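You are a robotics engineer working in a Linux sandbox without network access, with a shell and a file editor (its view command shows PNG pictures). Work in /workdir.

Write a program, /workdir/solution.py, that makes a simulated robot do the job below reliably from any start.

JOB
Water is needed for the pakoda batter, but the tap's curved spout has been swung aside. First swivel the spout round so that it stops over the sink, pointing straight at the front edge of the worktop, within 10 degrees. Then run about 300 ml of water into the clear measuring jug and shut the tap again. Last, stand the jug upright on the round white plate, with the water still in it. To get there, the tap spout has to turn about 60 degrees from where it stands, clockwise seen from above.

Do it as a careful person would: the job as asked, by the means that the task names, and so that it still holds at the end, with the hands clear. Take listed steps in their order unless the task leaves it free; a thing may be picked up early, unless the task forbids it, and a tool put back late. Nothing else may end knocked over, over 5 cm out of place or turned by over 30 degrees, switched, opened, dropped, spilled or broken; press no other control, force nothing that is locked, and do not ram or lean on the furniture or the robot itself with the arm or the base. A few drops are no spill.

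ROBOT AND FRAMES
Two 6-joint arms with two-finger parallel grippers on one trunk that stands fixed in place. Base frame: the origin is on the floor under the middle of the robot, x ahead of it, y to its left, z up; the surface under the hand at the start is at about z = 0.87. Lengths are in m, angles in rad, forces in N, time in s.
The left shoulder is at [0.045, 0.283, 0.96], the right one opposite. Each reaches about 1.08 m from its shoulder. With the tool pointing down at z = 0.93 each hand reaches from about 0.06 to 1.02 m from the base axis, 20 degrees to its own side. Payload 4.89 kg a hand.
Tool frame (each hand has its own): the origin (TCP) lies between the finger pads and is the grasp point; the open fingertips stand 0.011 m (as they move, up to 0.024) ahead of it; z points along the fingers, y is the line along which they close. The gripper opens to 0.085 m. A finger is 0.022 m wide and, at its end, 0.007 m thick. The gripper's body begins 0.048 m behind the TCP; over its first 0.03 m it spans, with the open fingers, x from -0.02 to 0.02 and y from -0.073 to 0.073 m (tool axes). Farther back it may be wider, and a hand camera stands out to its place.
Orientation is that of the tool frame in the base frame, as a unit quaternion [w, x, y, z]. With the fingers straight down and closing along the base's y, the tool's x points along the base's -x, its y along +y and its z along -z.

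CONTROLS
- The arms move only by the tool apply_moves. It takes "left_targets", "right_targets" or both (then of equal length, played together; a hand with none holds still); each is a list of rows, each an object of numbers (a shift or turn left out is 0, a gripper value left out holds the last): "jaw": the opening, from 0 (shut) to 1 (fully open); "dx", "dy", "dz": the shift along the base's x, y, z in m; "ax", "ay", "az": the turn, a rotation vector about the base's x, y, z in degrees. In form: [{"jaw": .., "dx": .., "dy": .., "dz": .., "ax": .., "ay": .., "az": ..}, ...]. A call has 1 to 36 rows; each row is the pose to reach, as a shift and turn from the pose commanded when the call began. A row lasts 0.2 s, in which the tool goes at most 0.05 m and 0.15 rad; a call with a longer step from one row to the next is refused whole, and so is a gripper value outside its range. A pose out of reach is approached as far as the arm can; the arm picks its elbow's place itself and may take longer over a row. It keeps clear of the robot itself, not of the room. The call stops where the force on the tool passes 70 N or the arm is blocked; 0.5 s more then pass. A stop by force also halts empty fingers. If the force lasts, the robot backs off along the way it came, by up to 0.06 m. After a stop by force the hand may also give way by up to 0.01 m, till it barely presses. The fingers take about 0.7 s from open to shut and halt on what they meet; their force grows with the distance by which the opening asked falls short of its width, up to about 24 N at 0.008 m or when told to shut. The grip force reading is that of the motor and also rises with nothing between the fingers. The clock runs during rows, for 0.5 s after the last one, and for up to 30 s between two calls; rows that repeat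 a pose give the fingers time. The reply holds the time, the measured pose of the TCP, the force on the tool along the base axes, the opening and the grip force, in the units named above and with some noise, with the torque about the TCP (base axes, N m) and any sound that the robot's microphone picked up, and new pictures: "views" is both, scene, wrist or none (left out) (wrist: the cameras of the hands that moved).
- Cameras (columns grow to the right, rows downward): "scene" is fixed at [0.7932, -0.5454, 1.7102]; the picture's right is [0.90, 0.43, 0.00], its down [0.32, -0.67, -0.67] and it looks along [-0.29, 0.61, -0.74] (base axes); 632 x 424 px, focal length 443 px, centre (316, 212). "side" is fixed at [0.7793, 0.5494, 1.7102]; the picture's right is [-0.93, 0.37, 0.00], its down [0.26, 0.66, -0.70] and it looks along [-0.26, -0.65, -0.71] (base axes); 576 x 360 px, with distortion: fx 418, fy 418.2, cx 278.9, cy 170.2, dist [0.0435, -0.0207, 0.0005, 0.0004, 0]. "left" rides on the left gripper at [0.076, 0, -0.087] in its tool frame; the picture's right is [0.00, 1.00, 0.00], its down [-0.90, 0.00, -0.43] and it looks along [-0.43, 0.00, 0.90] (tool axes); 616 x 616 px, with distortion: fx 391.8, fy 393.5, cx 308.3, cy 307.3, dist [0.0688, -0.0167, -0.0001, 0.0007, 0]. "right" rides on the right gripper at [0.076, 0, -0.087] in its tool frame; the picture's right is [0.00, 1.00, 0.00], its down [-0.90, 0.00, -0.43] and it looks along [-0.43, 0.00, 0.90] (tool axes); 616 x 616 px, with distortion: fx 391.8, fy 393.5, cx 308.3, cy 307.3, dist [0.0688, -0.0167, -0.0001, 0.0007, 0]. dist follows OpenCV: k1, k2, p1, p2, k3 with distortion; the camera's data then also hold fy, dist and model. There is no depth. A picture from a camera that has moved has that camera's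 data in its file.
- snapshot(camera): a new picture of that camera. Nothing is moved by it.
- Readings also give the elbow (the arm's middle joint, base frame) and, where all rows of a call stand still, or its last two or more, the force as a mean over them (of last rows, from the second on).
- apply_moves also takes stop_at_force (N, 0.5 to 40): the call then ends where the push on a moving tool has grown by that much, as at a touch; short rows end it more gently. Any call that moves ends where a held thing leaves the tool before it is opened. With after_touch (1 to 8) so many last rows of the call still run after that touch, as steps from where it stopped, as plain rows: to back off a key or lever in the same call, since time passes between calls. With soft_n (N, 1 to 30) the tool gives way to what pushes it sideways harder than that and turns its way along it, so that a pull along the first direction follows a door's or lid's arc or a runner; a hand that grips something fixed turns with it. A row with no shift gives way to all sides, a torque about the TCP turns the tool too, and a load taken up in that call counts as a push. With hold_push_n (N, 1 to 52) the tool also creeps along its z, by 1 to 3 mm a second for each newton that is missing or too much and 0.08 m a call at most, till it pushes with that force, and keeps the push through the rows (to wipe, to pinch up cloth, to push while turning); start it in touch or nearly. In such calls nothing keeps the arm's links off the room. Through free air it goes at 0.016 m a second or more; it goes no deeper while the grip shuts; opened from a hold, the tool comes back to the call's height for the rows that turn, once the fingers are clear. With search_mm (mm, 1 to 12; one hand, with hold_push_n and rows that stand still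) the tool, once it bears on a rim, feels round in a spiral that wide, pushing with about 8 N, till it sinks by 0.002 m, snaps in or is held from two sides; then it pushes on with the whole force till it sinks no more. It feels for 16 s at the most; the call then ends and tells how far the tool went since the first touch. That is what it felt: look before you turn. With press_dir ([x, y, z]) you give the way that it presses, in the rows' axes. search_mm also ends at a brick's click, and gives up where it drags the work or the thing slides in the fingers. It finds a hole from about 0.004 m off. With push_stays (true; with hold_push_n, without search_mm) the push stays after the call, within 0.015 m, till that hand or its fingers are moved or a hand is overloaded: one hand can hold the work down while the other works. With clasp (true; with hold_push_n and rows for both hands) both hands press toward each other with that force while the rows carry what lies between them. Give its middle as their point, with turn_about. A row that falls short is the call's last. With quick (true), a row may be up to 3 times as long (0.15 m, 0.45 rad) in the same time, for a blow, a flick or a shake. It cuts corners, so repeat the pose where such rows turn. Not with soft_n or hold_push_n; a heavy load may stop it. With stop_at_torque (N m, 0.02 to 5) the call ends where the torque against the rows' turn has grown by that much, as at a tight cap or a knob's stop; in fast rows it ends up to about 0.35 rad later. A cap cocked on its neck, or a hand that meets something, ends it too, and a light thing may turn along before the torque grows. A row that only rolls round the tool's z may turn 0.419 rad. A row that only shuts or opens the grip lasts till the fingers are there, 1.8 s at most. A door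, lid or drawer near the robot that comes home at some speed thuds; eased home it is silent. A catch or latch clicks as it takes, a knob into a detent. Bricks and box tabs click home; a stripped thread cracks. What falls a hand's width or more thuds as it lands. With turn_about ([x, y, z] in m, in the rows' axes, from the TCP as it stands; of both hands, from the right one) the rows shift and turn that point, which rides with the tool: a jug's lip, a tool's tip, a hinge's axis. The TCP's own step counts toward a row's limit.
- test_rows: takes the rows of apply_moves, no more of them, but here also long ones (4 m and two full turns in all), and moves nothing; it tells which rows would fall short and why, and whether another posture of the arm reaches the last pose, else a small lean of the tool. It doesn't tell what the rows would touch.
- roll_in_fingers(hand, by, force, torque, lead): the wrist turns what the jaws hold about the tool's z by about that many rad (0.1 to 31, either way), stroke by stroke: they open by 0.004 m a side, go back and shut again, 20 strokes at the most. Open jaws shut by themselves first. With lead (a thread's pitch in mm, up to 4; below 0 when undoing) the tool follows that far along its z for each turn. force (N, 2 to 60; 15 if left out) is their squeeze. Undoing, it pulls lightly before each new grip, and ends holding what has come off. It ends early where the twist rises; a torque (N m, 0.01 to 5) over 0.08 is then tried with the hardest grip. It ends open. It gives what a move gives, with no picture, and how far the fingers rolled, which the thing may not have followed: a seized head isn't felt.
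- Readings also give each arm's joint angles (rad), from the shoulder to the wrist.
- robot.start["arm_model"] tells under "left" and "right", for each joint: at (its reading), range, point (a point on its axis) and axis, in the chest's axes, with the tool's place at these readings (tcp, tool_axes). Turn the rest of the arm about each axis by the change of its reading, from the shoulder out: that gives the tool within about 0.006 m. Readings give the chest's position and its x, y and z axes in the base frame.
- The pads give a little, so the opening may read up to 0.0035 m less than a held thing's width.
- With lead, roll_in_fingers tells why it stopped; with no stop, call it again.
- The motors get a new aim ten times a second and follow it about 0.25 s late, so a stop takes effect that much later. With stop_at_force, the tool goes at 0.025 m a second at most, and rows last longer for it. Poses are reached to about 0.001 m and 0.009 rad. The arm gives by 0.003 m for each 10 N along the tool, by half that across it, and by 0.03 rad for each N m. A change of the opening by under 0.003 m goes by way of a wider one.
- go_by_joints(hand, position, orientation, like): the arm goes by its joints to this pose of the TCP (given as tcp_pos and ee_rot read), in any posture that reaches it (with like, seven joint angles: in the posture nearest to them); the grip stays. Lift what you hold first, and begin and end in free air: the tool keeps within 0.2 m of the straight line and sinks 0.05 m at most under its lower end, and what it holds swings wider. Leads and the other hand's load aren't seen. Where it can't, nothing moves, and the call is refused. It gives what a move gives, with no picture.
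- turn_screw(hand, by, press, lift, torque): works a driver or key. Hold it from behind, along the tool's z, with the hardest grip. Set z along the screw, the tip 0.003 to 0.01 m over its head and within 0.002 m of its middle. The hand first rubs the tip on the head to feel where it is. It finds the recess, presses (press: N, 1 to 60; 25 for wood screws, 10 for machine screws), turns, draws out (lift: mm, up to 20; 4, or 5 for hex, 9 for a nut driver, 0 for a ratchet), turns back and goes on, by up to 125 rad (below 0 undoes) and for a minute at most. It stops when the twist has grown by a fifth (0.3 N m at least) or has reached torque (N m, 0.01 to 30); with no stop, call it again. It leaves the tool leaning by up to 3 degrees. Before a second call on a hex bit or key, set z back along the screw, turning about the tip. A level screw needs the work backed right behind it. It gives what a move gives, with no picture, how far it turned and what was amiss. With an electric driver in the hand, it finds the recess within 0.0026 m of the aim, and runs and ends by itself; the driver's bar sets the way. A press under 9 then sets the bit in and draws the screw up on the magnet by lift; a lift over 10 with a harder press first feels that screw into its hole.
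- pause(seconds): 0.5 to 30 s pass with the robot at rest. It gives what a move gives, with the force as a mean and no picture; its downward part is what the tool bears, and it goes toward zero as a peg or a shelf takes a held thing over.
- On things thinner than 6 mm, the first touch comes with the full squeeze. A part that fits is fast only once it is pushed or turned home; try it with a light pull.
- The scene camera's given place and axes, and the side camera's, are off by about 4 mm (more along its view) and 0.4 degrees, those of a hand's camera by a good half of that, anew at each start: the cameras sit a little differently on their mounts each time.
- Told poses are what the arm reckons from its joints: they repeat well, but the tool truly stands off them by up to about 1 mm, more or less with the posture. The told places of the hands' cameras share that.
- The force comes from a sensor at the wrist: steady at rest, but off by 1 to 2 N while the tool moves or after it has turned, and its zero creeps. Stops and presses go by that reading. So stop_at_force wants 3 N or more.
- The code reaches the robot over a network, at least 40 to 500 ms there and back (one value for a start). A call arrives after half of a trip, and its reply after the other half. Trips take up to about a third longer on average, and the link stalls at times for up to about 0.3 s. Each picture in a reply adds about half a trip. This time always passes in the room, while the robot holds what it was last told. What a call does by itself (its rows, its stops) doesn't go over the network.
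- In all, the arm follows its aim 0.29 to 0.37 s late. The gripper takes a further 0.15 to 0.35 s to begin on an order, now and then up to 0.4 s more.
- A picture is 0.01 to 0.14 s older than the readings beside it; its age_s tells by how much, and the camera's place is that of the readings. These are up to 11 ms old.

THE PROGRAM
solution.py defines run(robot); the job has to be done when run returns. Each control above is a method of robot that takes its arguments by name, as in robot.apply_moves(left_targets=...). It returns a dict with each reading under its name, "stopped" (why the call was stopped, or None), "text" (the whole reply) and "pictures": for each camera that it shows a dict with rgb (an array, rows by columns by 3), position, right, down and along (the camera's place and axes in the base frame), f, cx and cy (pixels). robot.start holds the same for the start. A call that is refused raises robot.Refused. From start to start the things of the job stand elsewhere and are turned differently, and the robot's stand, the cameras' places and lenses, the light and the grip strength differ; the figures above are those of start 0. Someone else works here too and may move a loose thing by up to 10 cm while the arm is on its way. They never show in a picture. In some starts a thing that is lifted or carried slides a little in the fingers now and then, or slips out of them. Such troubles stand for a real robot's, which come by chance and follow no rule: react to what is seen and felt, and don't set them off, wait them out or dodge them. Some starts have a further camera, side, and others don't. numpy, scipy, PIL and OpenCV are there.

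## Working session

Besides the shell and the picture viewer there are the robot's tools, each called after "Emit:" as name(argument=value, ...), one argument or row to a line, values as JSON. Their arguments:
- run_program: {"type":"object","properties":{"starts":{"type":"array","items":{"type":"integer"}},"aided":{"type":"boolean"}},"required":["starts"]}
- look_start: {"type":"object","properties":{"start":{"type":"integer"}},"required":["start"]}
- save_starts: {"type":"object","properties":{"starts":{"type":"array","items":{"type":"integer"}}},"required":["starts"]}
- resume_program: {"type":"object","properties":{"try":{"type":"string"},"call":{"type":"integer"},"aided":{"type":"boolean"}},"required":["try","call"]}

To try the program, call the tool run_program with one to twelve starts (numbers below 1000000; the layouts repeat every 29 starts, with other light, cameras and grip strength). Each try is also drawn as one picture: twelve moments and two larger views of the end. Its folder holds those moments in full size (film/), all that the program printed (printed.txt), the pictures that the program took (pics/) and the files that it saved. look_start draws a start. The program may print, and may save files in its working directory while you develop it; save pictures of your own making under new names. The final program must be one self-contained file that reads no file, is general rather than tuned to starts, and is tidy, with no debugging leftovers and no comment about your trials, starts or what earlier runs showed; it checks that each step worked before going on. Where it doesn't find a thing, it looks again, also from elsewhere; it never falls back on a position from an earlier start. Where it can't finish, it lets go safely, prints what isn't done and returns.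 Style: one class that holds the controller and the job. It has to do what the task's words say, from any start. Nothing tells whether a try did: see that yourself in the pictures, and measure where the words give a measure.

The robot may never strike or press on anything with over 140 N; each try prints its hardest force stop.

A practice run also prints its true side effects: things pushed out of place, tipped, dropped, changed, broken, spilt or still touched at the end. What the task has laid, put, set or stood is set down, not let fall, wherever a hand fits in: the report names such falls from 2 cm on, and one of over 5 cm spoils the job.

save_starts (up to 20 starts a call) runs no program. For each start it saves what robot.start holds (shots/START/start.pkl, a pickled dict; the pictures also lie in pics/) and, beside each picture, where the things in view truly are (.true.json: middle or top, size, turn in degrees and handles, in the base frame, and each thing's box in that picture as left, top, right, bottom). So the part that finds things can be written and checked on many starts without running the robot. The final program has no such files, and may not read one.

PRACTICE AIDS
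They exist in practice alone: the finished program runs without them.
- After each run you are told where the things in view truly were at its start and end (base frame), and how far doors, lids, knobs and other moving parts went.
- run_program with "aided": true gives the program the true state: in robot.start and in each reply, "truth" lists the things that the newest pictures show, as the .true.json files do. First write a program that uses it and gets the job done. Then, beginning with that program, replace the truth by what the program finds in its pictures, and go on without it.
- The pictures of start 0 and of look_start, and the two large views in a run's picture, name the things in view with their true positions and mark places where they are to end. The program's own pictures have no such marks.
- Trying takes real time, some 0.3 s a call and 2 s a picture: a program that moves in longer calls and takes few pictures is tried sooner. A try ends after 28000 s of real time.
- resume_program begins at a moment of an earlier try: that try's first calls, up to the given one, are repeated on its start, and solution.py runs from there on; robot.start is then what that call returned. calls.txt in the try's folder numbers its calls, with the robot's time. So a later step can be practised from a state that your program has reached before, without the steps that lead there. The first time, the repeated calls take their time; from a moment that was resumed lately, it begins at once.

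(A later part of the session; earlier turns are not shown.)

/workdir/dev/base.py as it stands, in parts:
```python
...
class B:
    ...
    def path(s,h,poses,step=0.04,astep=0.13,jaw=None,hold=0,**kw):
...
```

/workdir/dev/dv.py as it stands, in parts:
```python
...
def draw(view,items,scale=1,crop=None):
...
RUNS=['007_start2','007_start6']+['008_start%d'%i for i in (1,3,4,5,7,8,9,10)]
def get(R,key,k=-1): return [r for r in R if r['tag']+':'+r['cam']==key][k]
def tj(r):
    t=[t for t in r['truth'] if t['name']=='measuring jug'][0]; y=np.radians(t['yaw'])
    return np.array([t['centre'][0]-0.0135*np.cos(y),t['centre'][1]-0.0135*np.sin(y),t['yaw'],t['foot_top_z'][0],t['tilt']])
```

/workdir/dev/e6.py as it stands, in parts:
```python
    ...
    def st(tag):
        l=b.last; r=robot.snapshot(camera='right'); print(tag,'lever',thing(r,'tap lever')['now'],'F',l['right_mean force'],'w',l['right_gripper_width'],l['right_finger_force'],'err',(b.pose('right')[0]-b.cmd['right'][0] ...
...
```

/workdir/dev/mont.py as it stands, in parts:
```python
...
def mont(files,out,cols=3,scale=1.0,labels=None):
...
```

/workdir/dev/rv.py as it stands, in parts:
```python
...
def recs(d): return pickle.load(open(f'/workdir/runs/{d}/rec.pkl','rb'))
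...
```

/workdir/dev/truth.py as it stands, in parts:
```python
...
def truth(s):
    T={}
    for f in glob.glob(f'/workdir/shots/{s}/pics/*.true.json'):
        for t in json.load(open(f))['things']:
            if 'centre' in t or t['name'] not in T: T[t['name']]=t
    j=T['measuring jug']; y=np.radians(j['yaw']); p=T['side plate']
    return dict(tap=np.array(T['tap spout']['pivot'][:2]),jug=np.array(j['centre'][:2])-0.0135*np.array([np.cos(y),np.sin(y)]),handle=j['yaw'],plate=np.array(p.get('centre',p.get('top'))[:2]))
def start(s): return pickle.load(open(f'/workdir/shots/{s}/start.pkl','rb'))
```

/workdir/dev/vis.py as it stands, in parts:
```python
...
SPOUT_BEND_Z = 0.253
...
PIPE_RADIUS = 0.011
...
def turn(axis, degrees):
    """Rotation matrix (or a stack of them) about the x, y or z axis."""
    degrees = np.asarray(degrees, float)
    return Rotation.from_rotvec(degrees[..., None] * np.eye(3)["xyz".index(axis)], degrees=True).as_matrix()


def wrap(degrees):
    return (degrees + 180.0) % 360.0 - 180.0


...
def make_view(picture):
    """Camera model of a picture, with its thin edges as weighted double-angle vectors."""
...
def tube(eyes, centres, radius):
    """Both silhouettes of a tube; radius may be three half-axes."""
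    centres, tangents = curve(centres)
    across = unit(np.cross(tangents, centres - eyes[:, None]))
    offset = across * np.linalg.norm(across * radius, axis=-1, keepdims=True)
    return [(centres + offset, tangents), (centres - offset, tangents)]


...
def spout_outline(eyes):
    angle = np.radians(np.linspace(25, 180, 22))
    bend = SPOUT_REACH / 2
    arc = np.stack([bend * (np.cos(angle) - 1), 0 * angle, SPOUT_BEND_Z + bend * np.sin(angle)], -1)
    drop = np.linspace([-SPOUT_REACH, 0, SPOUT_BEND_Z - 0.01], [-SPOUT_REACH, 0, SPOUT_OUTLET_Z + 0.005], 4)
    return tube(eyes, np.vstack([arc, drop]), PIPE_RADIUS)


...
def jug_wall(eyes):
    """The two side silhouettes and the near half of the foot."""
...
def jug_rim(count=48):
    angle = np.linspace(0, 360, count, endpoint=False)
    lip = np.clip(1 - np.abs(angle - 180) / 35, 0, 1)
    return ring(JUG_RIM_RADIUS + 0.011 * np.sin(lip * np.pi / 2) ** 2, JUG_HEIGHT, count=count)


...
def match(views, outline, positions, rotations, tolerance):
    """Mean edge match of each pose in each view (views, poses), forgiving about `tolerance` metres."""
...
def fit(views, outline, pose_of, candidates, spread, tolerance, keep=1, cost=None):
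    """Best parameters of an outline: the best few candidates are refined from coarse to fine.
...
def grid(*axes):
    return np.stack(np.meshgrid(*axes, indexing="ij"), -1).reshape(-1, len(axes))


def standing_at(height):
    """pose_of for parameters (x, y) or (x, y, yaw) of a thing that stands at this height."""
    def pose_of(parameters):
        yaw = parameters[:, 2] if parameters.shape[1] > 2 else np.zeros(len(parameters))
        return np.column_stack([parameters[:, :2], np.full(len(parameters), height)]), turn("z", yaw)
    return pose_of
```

View /workdir/v.png

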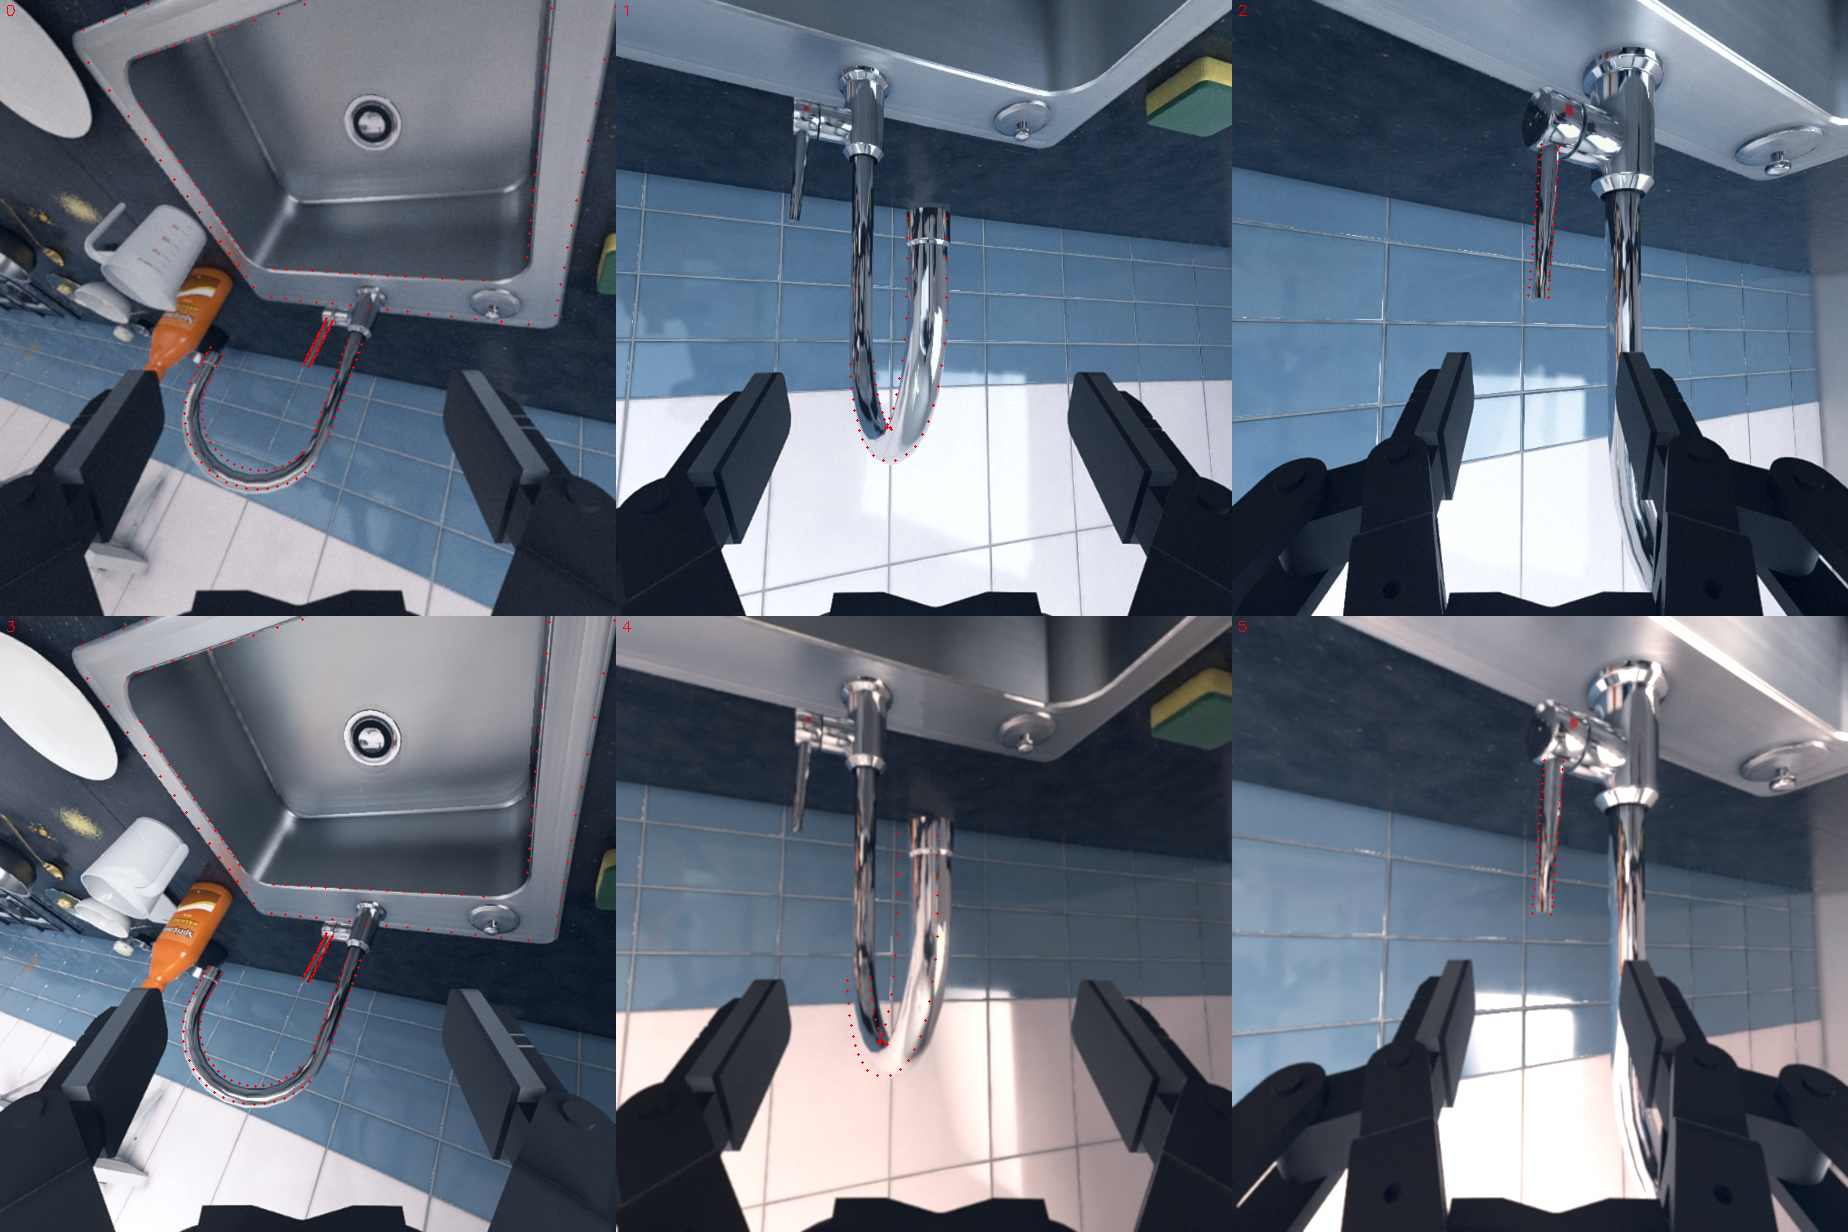

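```bash
cd /workdir && python3 - <<'E'
s=open('dev/vis.py').read()
s=s.replace("""    return tube(eyes, np.vstack([arc, drop]), PIPE_RADIUS)
""","""    riser = np.linspace([0, 0, 0.10], [0, 0, SPOUT_BEND_Z], 8)
    return tube(eyes, np.vstack([riser, arc, drop]), PIPE_RADIUS)
""")
open('dev/vis.py','w').write(s)
E
cat > /tmp/a.py <<'E'
import sys; sys.path.insert(0,'dev')
from dv import *
def prof(V,P):
    ang=np.arange(-90,101,1.5); sh=np.arange(-2,3)*0.003
    q=grid(ang,sh,sh,sh[1:-1])
    S=np.hstack([match(V,spout_outline,P+b[:,1:],turn('z',b[:,0]),0.002) for b in np.array_split(q,8)]).reshape(len(V),len(ang),-1).max(2)
    m=S.mean(0); k=m.argmax(); return ang[k],S[:,k],(m[k]-m[abs(ang-ang[k])>7].max()).round(2),ang[S.argmax(1)]
for d in RUNS:
    R=recs(d); s=int(d.split('start')[1]); T=truth(s); st=start(s)
    L=make_view(get(R,'survey:left')['pic']); Rv=make_view(get(R,'survey:right')['pic']); N=make_view(get(R,'spout near:right')['pic'])
    p,sc=fit([L],sink_outline,standing_at(0.87),[[*T['tap']+0.005,1]],[0.006,0.006,1],0.008)
    P=np.array([*p[:2],0.87]); t=time.time()
    print(d,prof([L,Rv,make_view(st['pictures']['scene']),N],P),prof([make_view(get(R,'spout done:'+k)['pic']) for k in('left','right')],P),round(time.time()-t,1))
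E
python3 /tmp/a.py
cat > /tmp/b.py <<'E'
import sys; sys.path.insert(0,'dev')
from dv import *
ims=[]
for d in RUNS:
    R=recs(d); s=int(d.split('start')[1]); T=truth(s); P=T['tap']
    r=get(R,'before left:right'); V=[make_view(r['pic']),make_view(get(R,'before left:scene')['pic'])]; J=tj(r); t=time.time()
    G=grid(P[0]+np.arange(-0.55,0.0,0.012),P[1]+np.arange(-0.65,-0.2,0.012))
    j,sj=fit(V,jug_body_outline,standing_at(0.87),G,[0.008,0.008],0.008,keep=4)
    p,sp=fit(V,plate_outline,standing_at(0.87),G,[0.008,0.008],0.008,keep=4)
    o=[d,'jug',(j-J[:2])*1000,sj,'plate',(p-T['plate'])*1000,sp]
    for key in('jug look:left','near:left'):
        r=get(R,key); v=make_view(r['pic']); J=tj(r)
        j,sj=fit([v],jug_body_outline,standing_at(0.87),grid(j[0]+np.arange(-0.12,0.12,0.008),j[1]+np.arange(-0.12,0.12,0.008)),[0.005,0.005],0.005,keep=3)
        k,sk=fit([v],jug_outline,standing_at(0.87),grid([j[0]],[j[1]],np.arange(-180,180,4)),[0.002,0.002,3],0.003,keep=2)
        o+=[key,(k[:2]-J[:2])*1000,wrap(k[2]-J[2]).round(1),sj,sk]
        if s in(5,9,8): ims.append(draw(v,[(jug_outline,[*k[:2],0.87],turn('z',k[2]))],2,600 if 'look' in key else 900)); ims[-1]=cv2.resize(ims[-1],(600,600),interpolation=cv2.INTER_AREA)
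    print(*o,round(time.time()-t,1))
mont(ims[::2]+ims[1::2],'v.png',3,1)
E
python3 /tmp/b.py
```

```text
007_start2 (np.float64(60.0), array([0.704, 0.231, 0.697, 0.632]), np.float64(0.07), array([58.5, 52.5, 61.5, 54. ])) (np.float64(0.0), array([0.681, 0.744]), np.float64(0.2), array([0., 0.])) 0.8
007_start6 (np.float64(60.0), array([0.778, 0.525, 0.692, 0.694]), np.float64(0.05), array([57. , 52.5, 60. , 51. ])) (np.float64(0.0), array([0.707, 0.767]), np.float64(0.22), array([0., 0.])) 0.8
008_start1 (np.float64(60.0), array([0.782, 0.371, 0.674, 0.704]), np.float64(0.06), array([57. , 52.5, 60. , 60. ])) (np.float64(0.0), array([0.755, 0.681]), np.float64(0.2), array([0., 0.])) 0.8
008_start3 (np.float64(58.5), array([0.627, 0.492, 0.614, 0.653]), np.float64(0.08), array([57. , 60. , 58.5, 60. ])) (np.float64(0.0), array([0.558, 0.704]), np.float64(0.11), array([1.5, 0. ])) 0.7
008_start4 (np.float64(60.0), array([0.766, 0.254, 0.617, 0.558]), np.float64(0.02), array([60., 57., 60., 51.])) (np.float64(0.0), array([0.763, 0.759]), np.float64(0.25), array([0., 0.])) 0.7
008_start5 (np.float64(60.0), array([0.625, 0.38 , 0.74 , 0.646]), np.float64(0.06), array([58.5, 52.5, 60. , 49.5])) (np.float64(0.0), array([0.561, 0.719]), np.float64(0.16), array([0., 0.])) 0.7
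008_start7 (np.float64(60.0), array([0.671, 0.38 , 0.65 , 0.672]), np.float64(0.07), array([55.5, 55.5, 60. , 60. ])) (np.float64(0.0), array([0.579, 0.734]), np.float64(0.16), array([0., 0.])) 0.7
008_start8 (np.float64(60.0), array([0.743, 0.501, 0.58 , 0.726]), np.float64(0.08), array([58.5, 60. , 60. , 60. ])) (np.float64(0.0), array([0.638, 0.819]), np.float64(0.18), array([1.5, 0. ])) 0.7
008_start9 (np.float64(60.0), array([0.817, 0.397, 0.507, 0.605]), np.float64(0.08), array([60. , 60. , 58.5, 49.5])) (np.float64(0.0), array([0.781, 0.572]), np.float64(0.23), array([ 0. , -1.5])) 0.7
008_start10 (np.float64(60.0), array([0.723, 0.32 , 0.719, 0.641]), np.float64(0.04), array([54. , 52.5, 60. , 51. ])) (np.float64(0.0), array([0.711, 0.786]), np.float64(0.23), array([0., 0.])) 0.7
007_start2 jug [1.2   0.207] [0.438 0.712] plate [3.233 2.443] [0.903 0.415] jug look:left [-1.682  5.253] -0.7 [0.731] [0.692] near:left [1.098 4.162] -0.3 [0.68] [0.641] 0.6
007_start6 jug [3.572 3.656] [0.655 0.693] plate [0.303 9.401] [0.245 0.777] jug look:left [ 1.134 -1.173] 0.4 [0.707] [0.707] near:left [ 1.755 -0.332] -119.3 [0.494] [0.409] 0.6
008_start1 jug [ 2.565 -8.328] [0.762 0.273] plate [ 3.489 -6.897] [0.825 0.193] jug look:left [ 2.614 -2.903] 0.5 [0.702] [0.683] near:left [ 2.118 -0.209] -0.1 [0.571] [0.534] 0.6
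008_start3 jug [ 1.547 -7.267] [0.73  0.487] plate [ 1.668 -3.912] [0.911 0.169] jug look:left [ 6.279 -4.807] 0.0 [0.486] [0.532] near:left [3.343 0.609] -0.0 [0.652] [0.552] 0.6
008_start4 jug [-2.756  1.773] [0.711 0.434] plate [ 2.21  -2.109] [0.225 0.899] jug look:left [ 3.157 -0.888] 1.5 [0.706] [0.704] near:left [2.716 0.933] 1.4 [0.779] [0.711] 0.6
008_start5 jug [ 0.321 -2.323] [0.57  0.592] plate [-0.929 -1.667] [0.887 0.64 ] jug look:left [-0.989 -3.762] 1.0 [0.585] [0.572] near:left [-1.924 -1.059] -79.2 [0.594] [0.509] 0.6
008_start7 jug [ 0.292 -1.547] [0.762 0.711] plate [2.743 0.609] [0.909 0.773] jug look:left [-0.166 -1.164] 1.9 [0.584] [0.518] near:left [-0.739  2.289] -3.6 [0.654] [0.553] 0.6
008_start8 jug [-4.03   1.204] [0.667 0.357] plate [-2.841  0.518] [0.85  0.344] jug look:left [-2.206  2.247] -0.4 [0.734] [0.692] near:left [-0.431  2.568] -0.3 [0.732] [0.626] 0.6
008_start9 jug [-5.271 -5.138] [0.676 0.487] plate [-3.865 -2.169] [0.807 0.248] jug look:left [-2.873 -3.326] -3.2 [0.673] [0.7] near:left [-3.056 -1.936] -1.4 [0.772] [0.705] 0.6
008_start10 jug [-3.885 -0.971] [0.625 0.487] plate [-1.86  1.55] [0.943 0.347] jug look:left [-5.027 -2.33 ] -1.5 [0.71] [0.672] near:left [-3.597  0.214] 142.4 [0.658] [0.514] 0.6
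```

View /workdir/v.png

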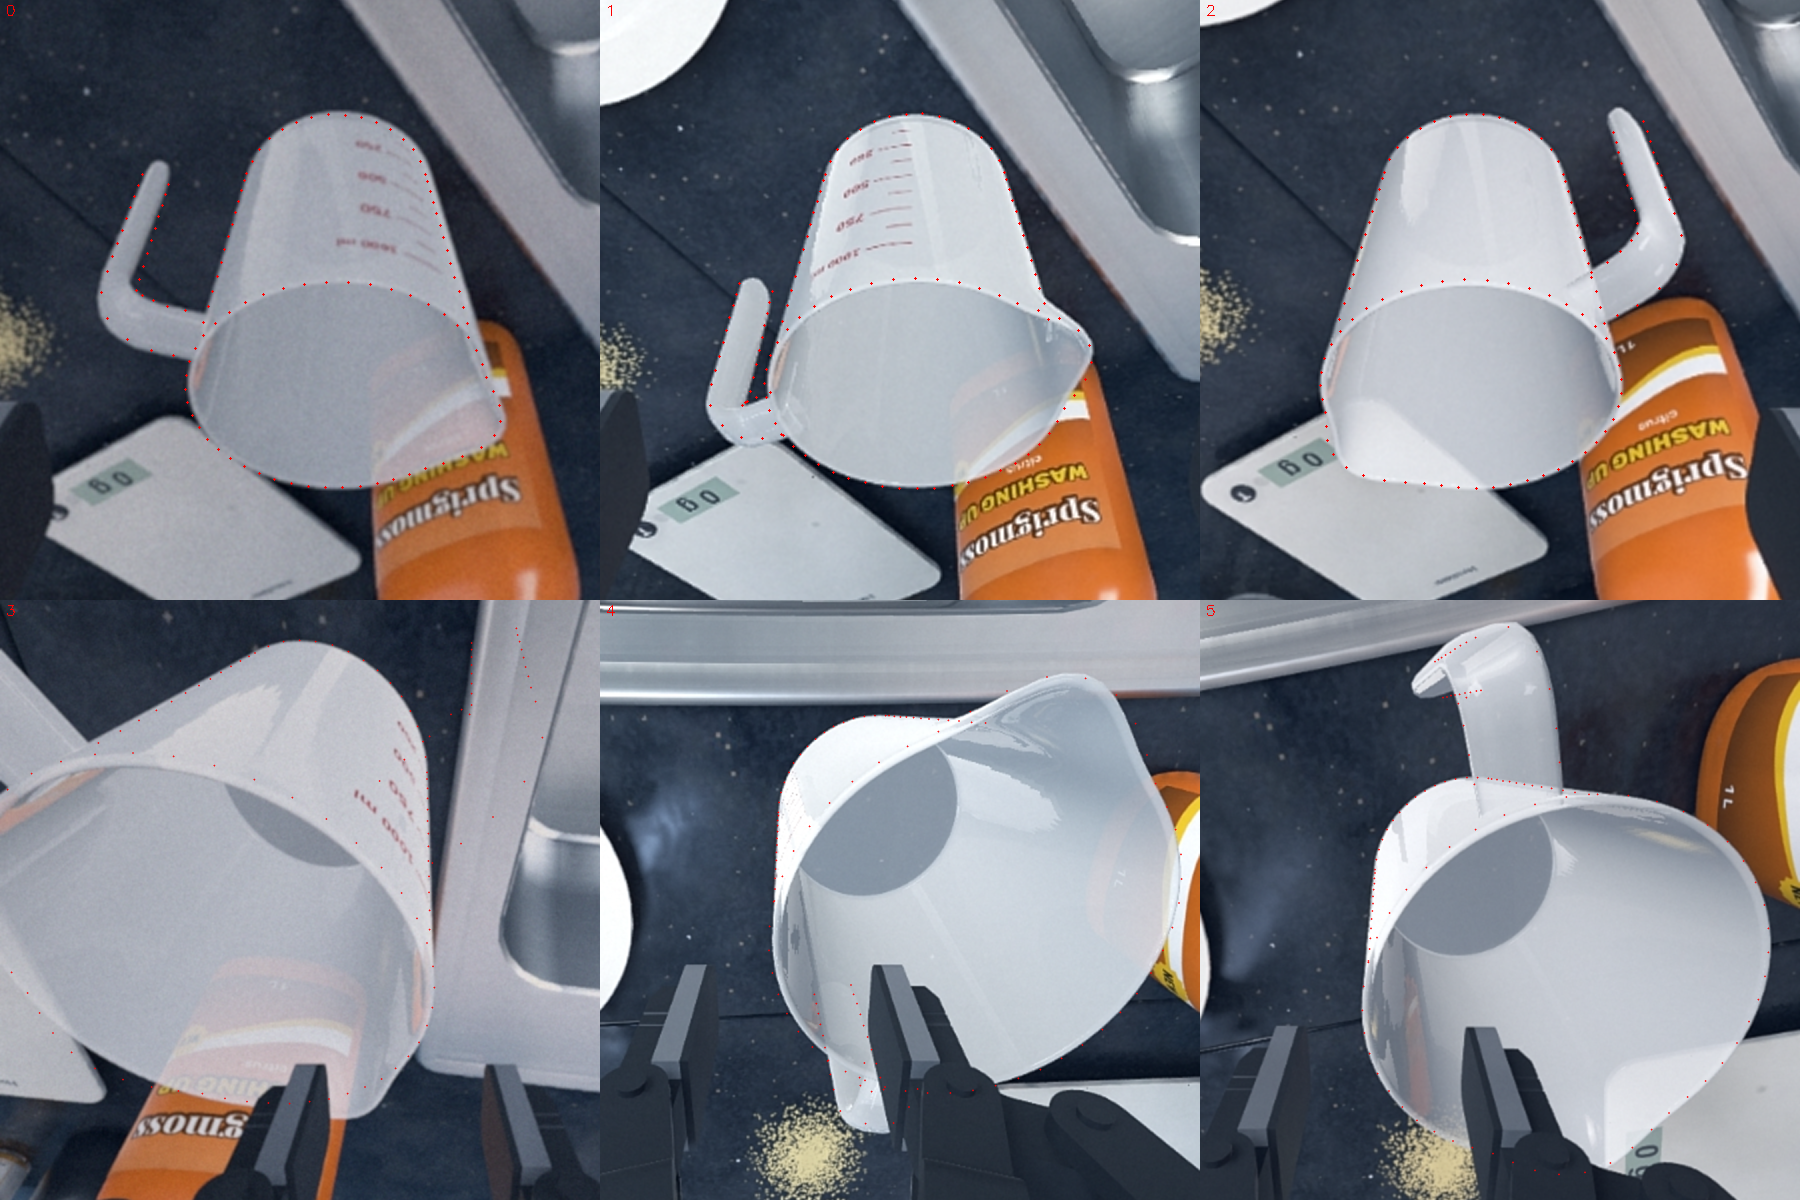

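```bash
cd /workdir && cat >> dev/vis.py <<'E'


def held_jug_outline(eyes):
    """What the hand's own camera sees best of the jug that the hand holds."""
    return jug_wall(eyes) + [jug_rim(90)]
E
cat > /tmp/b.py <<'E'
import sys; sys.path.insert(0,'dev')
from dv import *
from scipy.spatial.transform import Rotation as Rot
def q2R(q): return Rot.from_quat([q[1],q[2],q[3],q[0]]).as_matrix()
def hand(r): return np.array(r['last']['left_tcp_pos']),q2R(r['last']['left_ee_rot'])
ims=[]
for d in RUNS:
    R=recs(d); s=int(d.split('start')[1])
    r=get(R,'down:left'); J=tj(r); p,Rh=hand(r)
    rel=(Rh.T@(np.array([*J[:2],0.87])-p),Rh.T@turn('z',J[2])); print(d)
    for key in('gripped','lifted','entry','low','burst','up','over plate'):
        r=get(R,key+':left'); v=make_view(r['pic']); p,Rh=hand(r); t=time.time()
        def pose_of(q):
            Q=Rot.from_rotvec(q[:,3:],degrees=True).as_matrix()
            return p+(Q@rel[0]+q[:,:3])@Rh.T, Rh@Q@rel[1]
        cost=lambda q:0.004*((q/[0.02,0.003,0.02,3,15,4])**2).sum(1)
        G=grid(np.arange(-0.016,0.017,0.004),[0],np.arange(-0.008,0.03,0.004),[0],np.arange(-20,21,2.5),[-4,0,4])
        q,sc=fit([v],held_jug_outline,pose_of,G,[0.002,0.0015,0.002,1,1.5,1.5],0.003,keep=3,cost=cost)
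        pos,Rj=[x[0] for x in pose_of(q[None])]; T=tj(r); tilt=np.degrees(np.arccos(Rj[2,2])); yaw=np.degrees(np.arctan2(Rj[1,0],Rj[0,0]))
        c=pos+Rj@[0.0135,0,0.0725]; tt=[t for t in r['truth'] if t['name']=='measuring jug'][0]
        print('  %-10s'%key,(q*[1000,1000,1000,1,1,1]).round(0),sc,'err',((c-tt['centre'])*1000).round(0),'tilt %.0f/%d yaw %.0f'%(tilt,T[4],wrap(yaw-T[2])))
        if s in(2,5) and key in('lifted','burst','over plate'): ims.append(draw(v,[(held_jug_outline,pos,Rj)]))
mont(ims,'v.png',3,0.9)
E
python3 /tmp/b.py
```

```text
007_start2
  gripped    [-1.  1.  0. -1.  0. -0.] [0.492] err [ 2.  3. -1.] tilt 1/1 yaw 4
  lifted     [-1.  1. -0. -1.  0.  0.] [0.485] err [ 3.  4. -1.] tilt 1/1 yaw 4
  entry      [-1.  2.  1. -0. -4.  0.] [0.475] err [ 3.  4. -1.] tilt 5/5 yaw 2
  low        [-2.  1.  2. -1. -7. -0.] [0.473] err [ 2.  3. -1.] tilt 7/7 yaw 1
  burst      [-3.  2.  3. -0. -7. -1.] [0.48] err [ 3.  3. -3.] tilt 7/7 yaw 2
  up         [ -1.   0.  11.   2. -10.  -2.] [0.391] err [ 1.  1. -7.] tilt 10/12 yaw -4
  over plate [  1.   0.  15.   0. -13.   1.] [0.43] err [ 0. -1. -8.] tilt 13/14 yaw -7
007_start6
  gripped    [-4.  0.  0.  0.  0. -0.] [0.452] err [ 2. -1.  1.] tilt 0/1 yaw -1
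  lifted     [-3.  0.  0.  1.  0.  0.] [0.46] err [ 2. -1.  0.] tilt 0/1 yaw -1
  entry      [-3. -0.  0.  0. -0.  0.] [0.411] err [1. 1. 1.] tilt 0/1 yaw -0
  low        [ 1.  0. -1. -1.  0. -4.] [0.382] err [2. 0. 1.] tilt 1/1 yaw 4
  burst      [-3.  0.  0. -0.  0. -1.] [0.377] err [2. 2. 1.] tilt 0/1 yaw 0
  up         [-3. -0.  0.  0. -0.  0.] [0.434] err [2. 1. 1.] tilt 0/1 yaw -1
  over plate [-3. -0.  1.  0. -0.  0.] [0.429] err [2. 1. 0.] tilt 0/1 yaw -1
008_start1
  gripped    [ 0. -1.  3. -1.  0. -2.] [0.442] err [ 3. -1. -4.] tilt 1/0 yaw 4
  lifted     [ 1. -0.  3. -1.  0. -3.] [0.451] err [ 3. -1. -3.] tilt 1/0 yaw 5
  entry      [-2. -0.  3. -1.  0. -0.] [0.39] err [ 3.  1. -4.] tilt 1/0 yaw 2
  low        [-1. -1.  2. -1.  1. -0.] [0.314] err [ 3. -0. -3.] tilt 1/0 yaw 2
  burst      [-1. -1.  2. -1.  1. -0.] [0.371] err [ 3.  0. -2.] tilt 1/1 yaw 2
  up         [-2. -1.  3. -1.  0. -0.] [0.386] err [ 3.  1. -4.] tilt 1/0 yaw 2
  over plate [-4. -1.  4. -2. -1.  0.] [0.351] err [ 4.  3. -6.] tilt 2/0 yaw 2
008_start3
  gripped    [-2.  0. -6. -1.  0. -1.] [0.469] err [ 3. -1.  6.] tilt 1/0 yaw 2
  lifted     [-6.  0. -6. -1.  0.  3.] [0.47] err [3. 0. 5.] tilt 1/0 yaw -3
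  entry      [-3.  0. -4. -1.  1. -1.] [0.418] err [4. 2. 4.] tilt 1/0 yaw 2
  low        [-2.  1. -3. -0. -0. -1.] [0.448] err [3. 2. 3.] tilt 0/0 yaw 2
  burst      [-4.  1. -2. -0.  0.  1.] [0.448] err [3. 2. 3.] tilt 1/1 yaw -0
  up         [-2. -0. -4. -1.  0. -1.] [0.417] err [4. 1. 4.] tilt 2/1 yaw 2
  over plate [-4. -0. -4. -1.  1.  1.] [0.397] err [3. 2. 4.] tilt 1/1 yaw -0
008_start4
  gripped    [-1.  0. -2. -1.  0. -1.] [0.503] err [ 3. -0.  1.] tilt 1/0 yaw 2
  lifted     [-1. -0. -2. -1. -0. -0.] [0.503] err [ 2. -0.  0.] tilt 1/0 yaw 1
  entry      [-3. -0. -2. -2. -0.  1.] [0.513] err [2. 4. 1.] tilt 1/0 yaw 0
  low        [-3.  0. -1. -2. -0. -0.] [0.458] err [ 2.  4. -1.] tilt 1/0 yaw 1
  burst      [-3. -0.  0. -2. -0. -1.] [0.462] err [ 2.  3. -2.] tilt 2/1 yaw 2
  up         [-3.  0.  1. -2.  0. -2.] [0.457] err [ 3.  4. -2.] tilt 2/1 yaw 2
  over plate [-5. -0. -1. -2.  0.  2.] [0.391] err [3. 4. 0.] tilt 1/0 yaw -1
008_start5
  gripped    [ 3. -0. -4. -1. -0. -4.] [0.475] err [-2. -2.  2.] tilt 0/1 yaw 2
  lifted     [ 2. -1. -3. -1. -0. -3.] [0.473] err [-2. -1.  1.] tilt 0/1 yaw 1
  entry      [-2.  1. -1.  0.  0. -1.] [0.452] err [-0. -1.  1.] tilt 1/1 yaw -1
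  low        [-1.  0. -2.  0.  0. -1.] [0.48] err [-0. -1.  1.] tilt 0/1 yaw -1
  burst      [ 2.  0. -3. -1. -0. -3.] [0.481] err [ 0. -1.  2.] tilt 0/1 yaw 2
  up         [ 2. -0. -4. -1. -1. -3.] [0.458] err [-1. -1.  2.] tilt 1/1 yaw 1
  over plate [ 0. -1. -0. -1.  0. -3.] [0.466] err [ 2. -0. -0.] tilt 1/1 yaw 2
008_start7
  gripped    [ 4.  1. -6. -1. -0. -2.] [0.489] err [-3.  1.  5.] tilt 1/0 yaw 2
  lifted     [ 3.  1. -5. -1.  0. -2.] [0.506] err [-2.  1.  4.] tilt 1/0 yaw 2
  entry      [ 3.  1. -5. -1. -0. -2.] [0.477] err [-2. -0.  4.] tilt 1/0 yaw 3
  low        [ 3.  0. -4. -1.  0. -2.] [0.477] err [-3. -0.  3.] tilt 1/0 yaw 3
  burst      [ 1.  1. -3. -1.  1. -1.] [0.464] err [-3. -1.  3.] tilt 2/1 yaw 1
  up         [ 1.  1. -4. -1.  0. -1.] [0.482] err [-2.  0.  4.] tilt 2/1 yaw 1
  over plate [-3.  1. -2. -1.  1.  2.] [0.482] err [-2.  0.  2.] tilt 1/1 yaw 1
008_start8
  gripped    [3. 0. 1. 1. 0. 3.] [0.495] err [ 1.  3. -1.] tilt 1/0 yaw -2
  lifted     [5. 1. 3. 1. 2. 4.] [0.441] err [ 0.  4. -0.] tilt 3/3 yaw -4
  entry      [4. 1. 3. 1. 2. 3.] [0.451] err [0. 3. 0.] tilt 3/3 yaw -3
  low        [5. 1. 4. 1. 2. 4.] [0.47] err [-0.  4. -1.] tilt 3/3 yaw -4
  burst      [4. 1. 4. 1. 2. 4.] [0.453] err [-1.  3. -1.] tilt 3/3 yaw -3
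  up         [5. 1. 3. 2. 2. 4.] [0.439] err [-1.  3. -0.] tilt 3/3 yaw -4
  over plate [2. 2. 7. 2. 3. 2.] [0.41] err [ 1.  3. -4.] tilt 4/3 yaw -1
008_start9
  gripped    [-4. -1.  0.  1.  1. -0.] [0.492] err [-2. -4. -1.] tilt 1/0 yaw -0
  lifted     [ 1. -1. -2.  1.  0.  4.] [0.488] err [-1. -3.  1.] tilt 1/0 yaw -5
  entry      [-4. -0. -3.  1.  0. -3.] [0.44] err [-1. -2.  1.] tilt 1/0 yaw 3
  low        [-4. -0.  3.  1.  1.  1.] [0.381] err [ 0. -4. -4.] tilt 2/0 yaw -1
  burst      [-7. -0.  4.  2.  1. -2.] [0.385] err [ 0. -5. -5.] tilt 2/1 yaw 2
  up         [-1. -1. -3.  2. -0. -0.] [0.432] err [-0. -2.  2.] tilt 2/1 yaw -1
  over plate [-2. -1. -3.  1.  0. -1.] [0.404] err [-1. -3.  3.] tilt 1/0 yaw 0
008_start10
  gripped    [-13.   2.  24.   1.   6.  -2.] [0.339] err [  3. -10. -19.] tilt 6/1 yaw 3
  lifted     [-5. -2. 10.  0.  3. -0.] [0.403] err [ 0. -4. -9.] tilt 3/1 yaw 2
  entry      [-9.  0. 19.  1.  5. -1.] [0.356] err [  3.  -7. -15.] tilt 5/1 yaw 2
  low        [-7.  3. 20. -0.  7. -1.] [0.417] err [  5.  -3. -16.] tilt 7/1 yaw 2
  burst      [-7.  2. 19. -0.  5. -1.] [0.43] err [  5.  -5. -15.] tilt 5/1 yaw 2
  up         [-5. -2. 15. -1.  1. -3.] [0.42] err [-1. -4. -7.] tilt 1/2 yaw 5
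  over plate [-0. -1. 16.  2.  1.  3.] [0.408] err [  1.  -4. -10.] tilt 1/2 yaw -1
```

View /workdir/v.png

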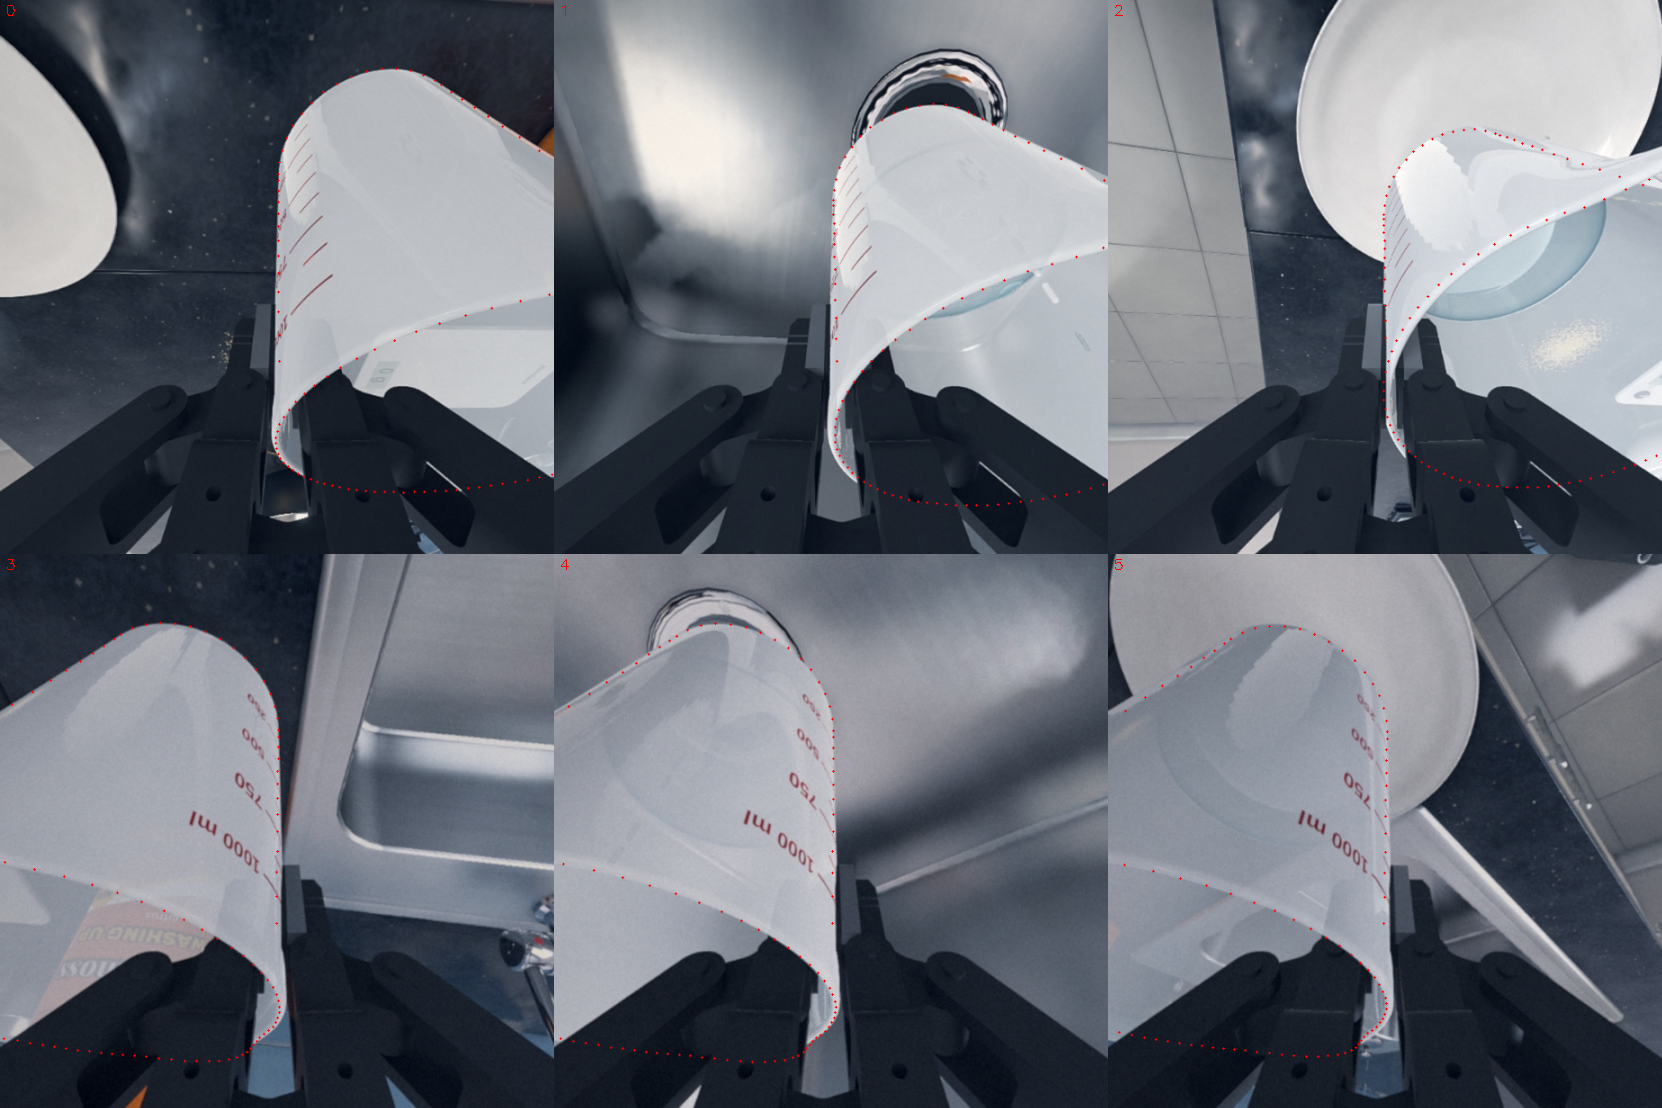

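```bash
cd /workdir && sed -i "s/if s in(2,5) and key in('lifted','burst','over plate'): ims.append(draw(v,\[(held_jug_outline,pos,Rj)\]))/if s in(10,) and key in('gripped','burst'): ims+=[draw(v,[(held_jug_outline,pos,Rj)],1.5),cv2.resize((np.linalg.norm(v.edges,axis=2)*255).astype(np.uint8)[...,None].repeat(3,2),None,fx=1.5,fy=1.5)]/; s/for d in RUNS:/for d in RUNS[-1:]:/; s/'v.png',3,0.9/'v.png',2,0.9/" /tmp/b.py && python3 /tmp/b.py >/dev/null
```

```text
(no output)
```

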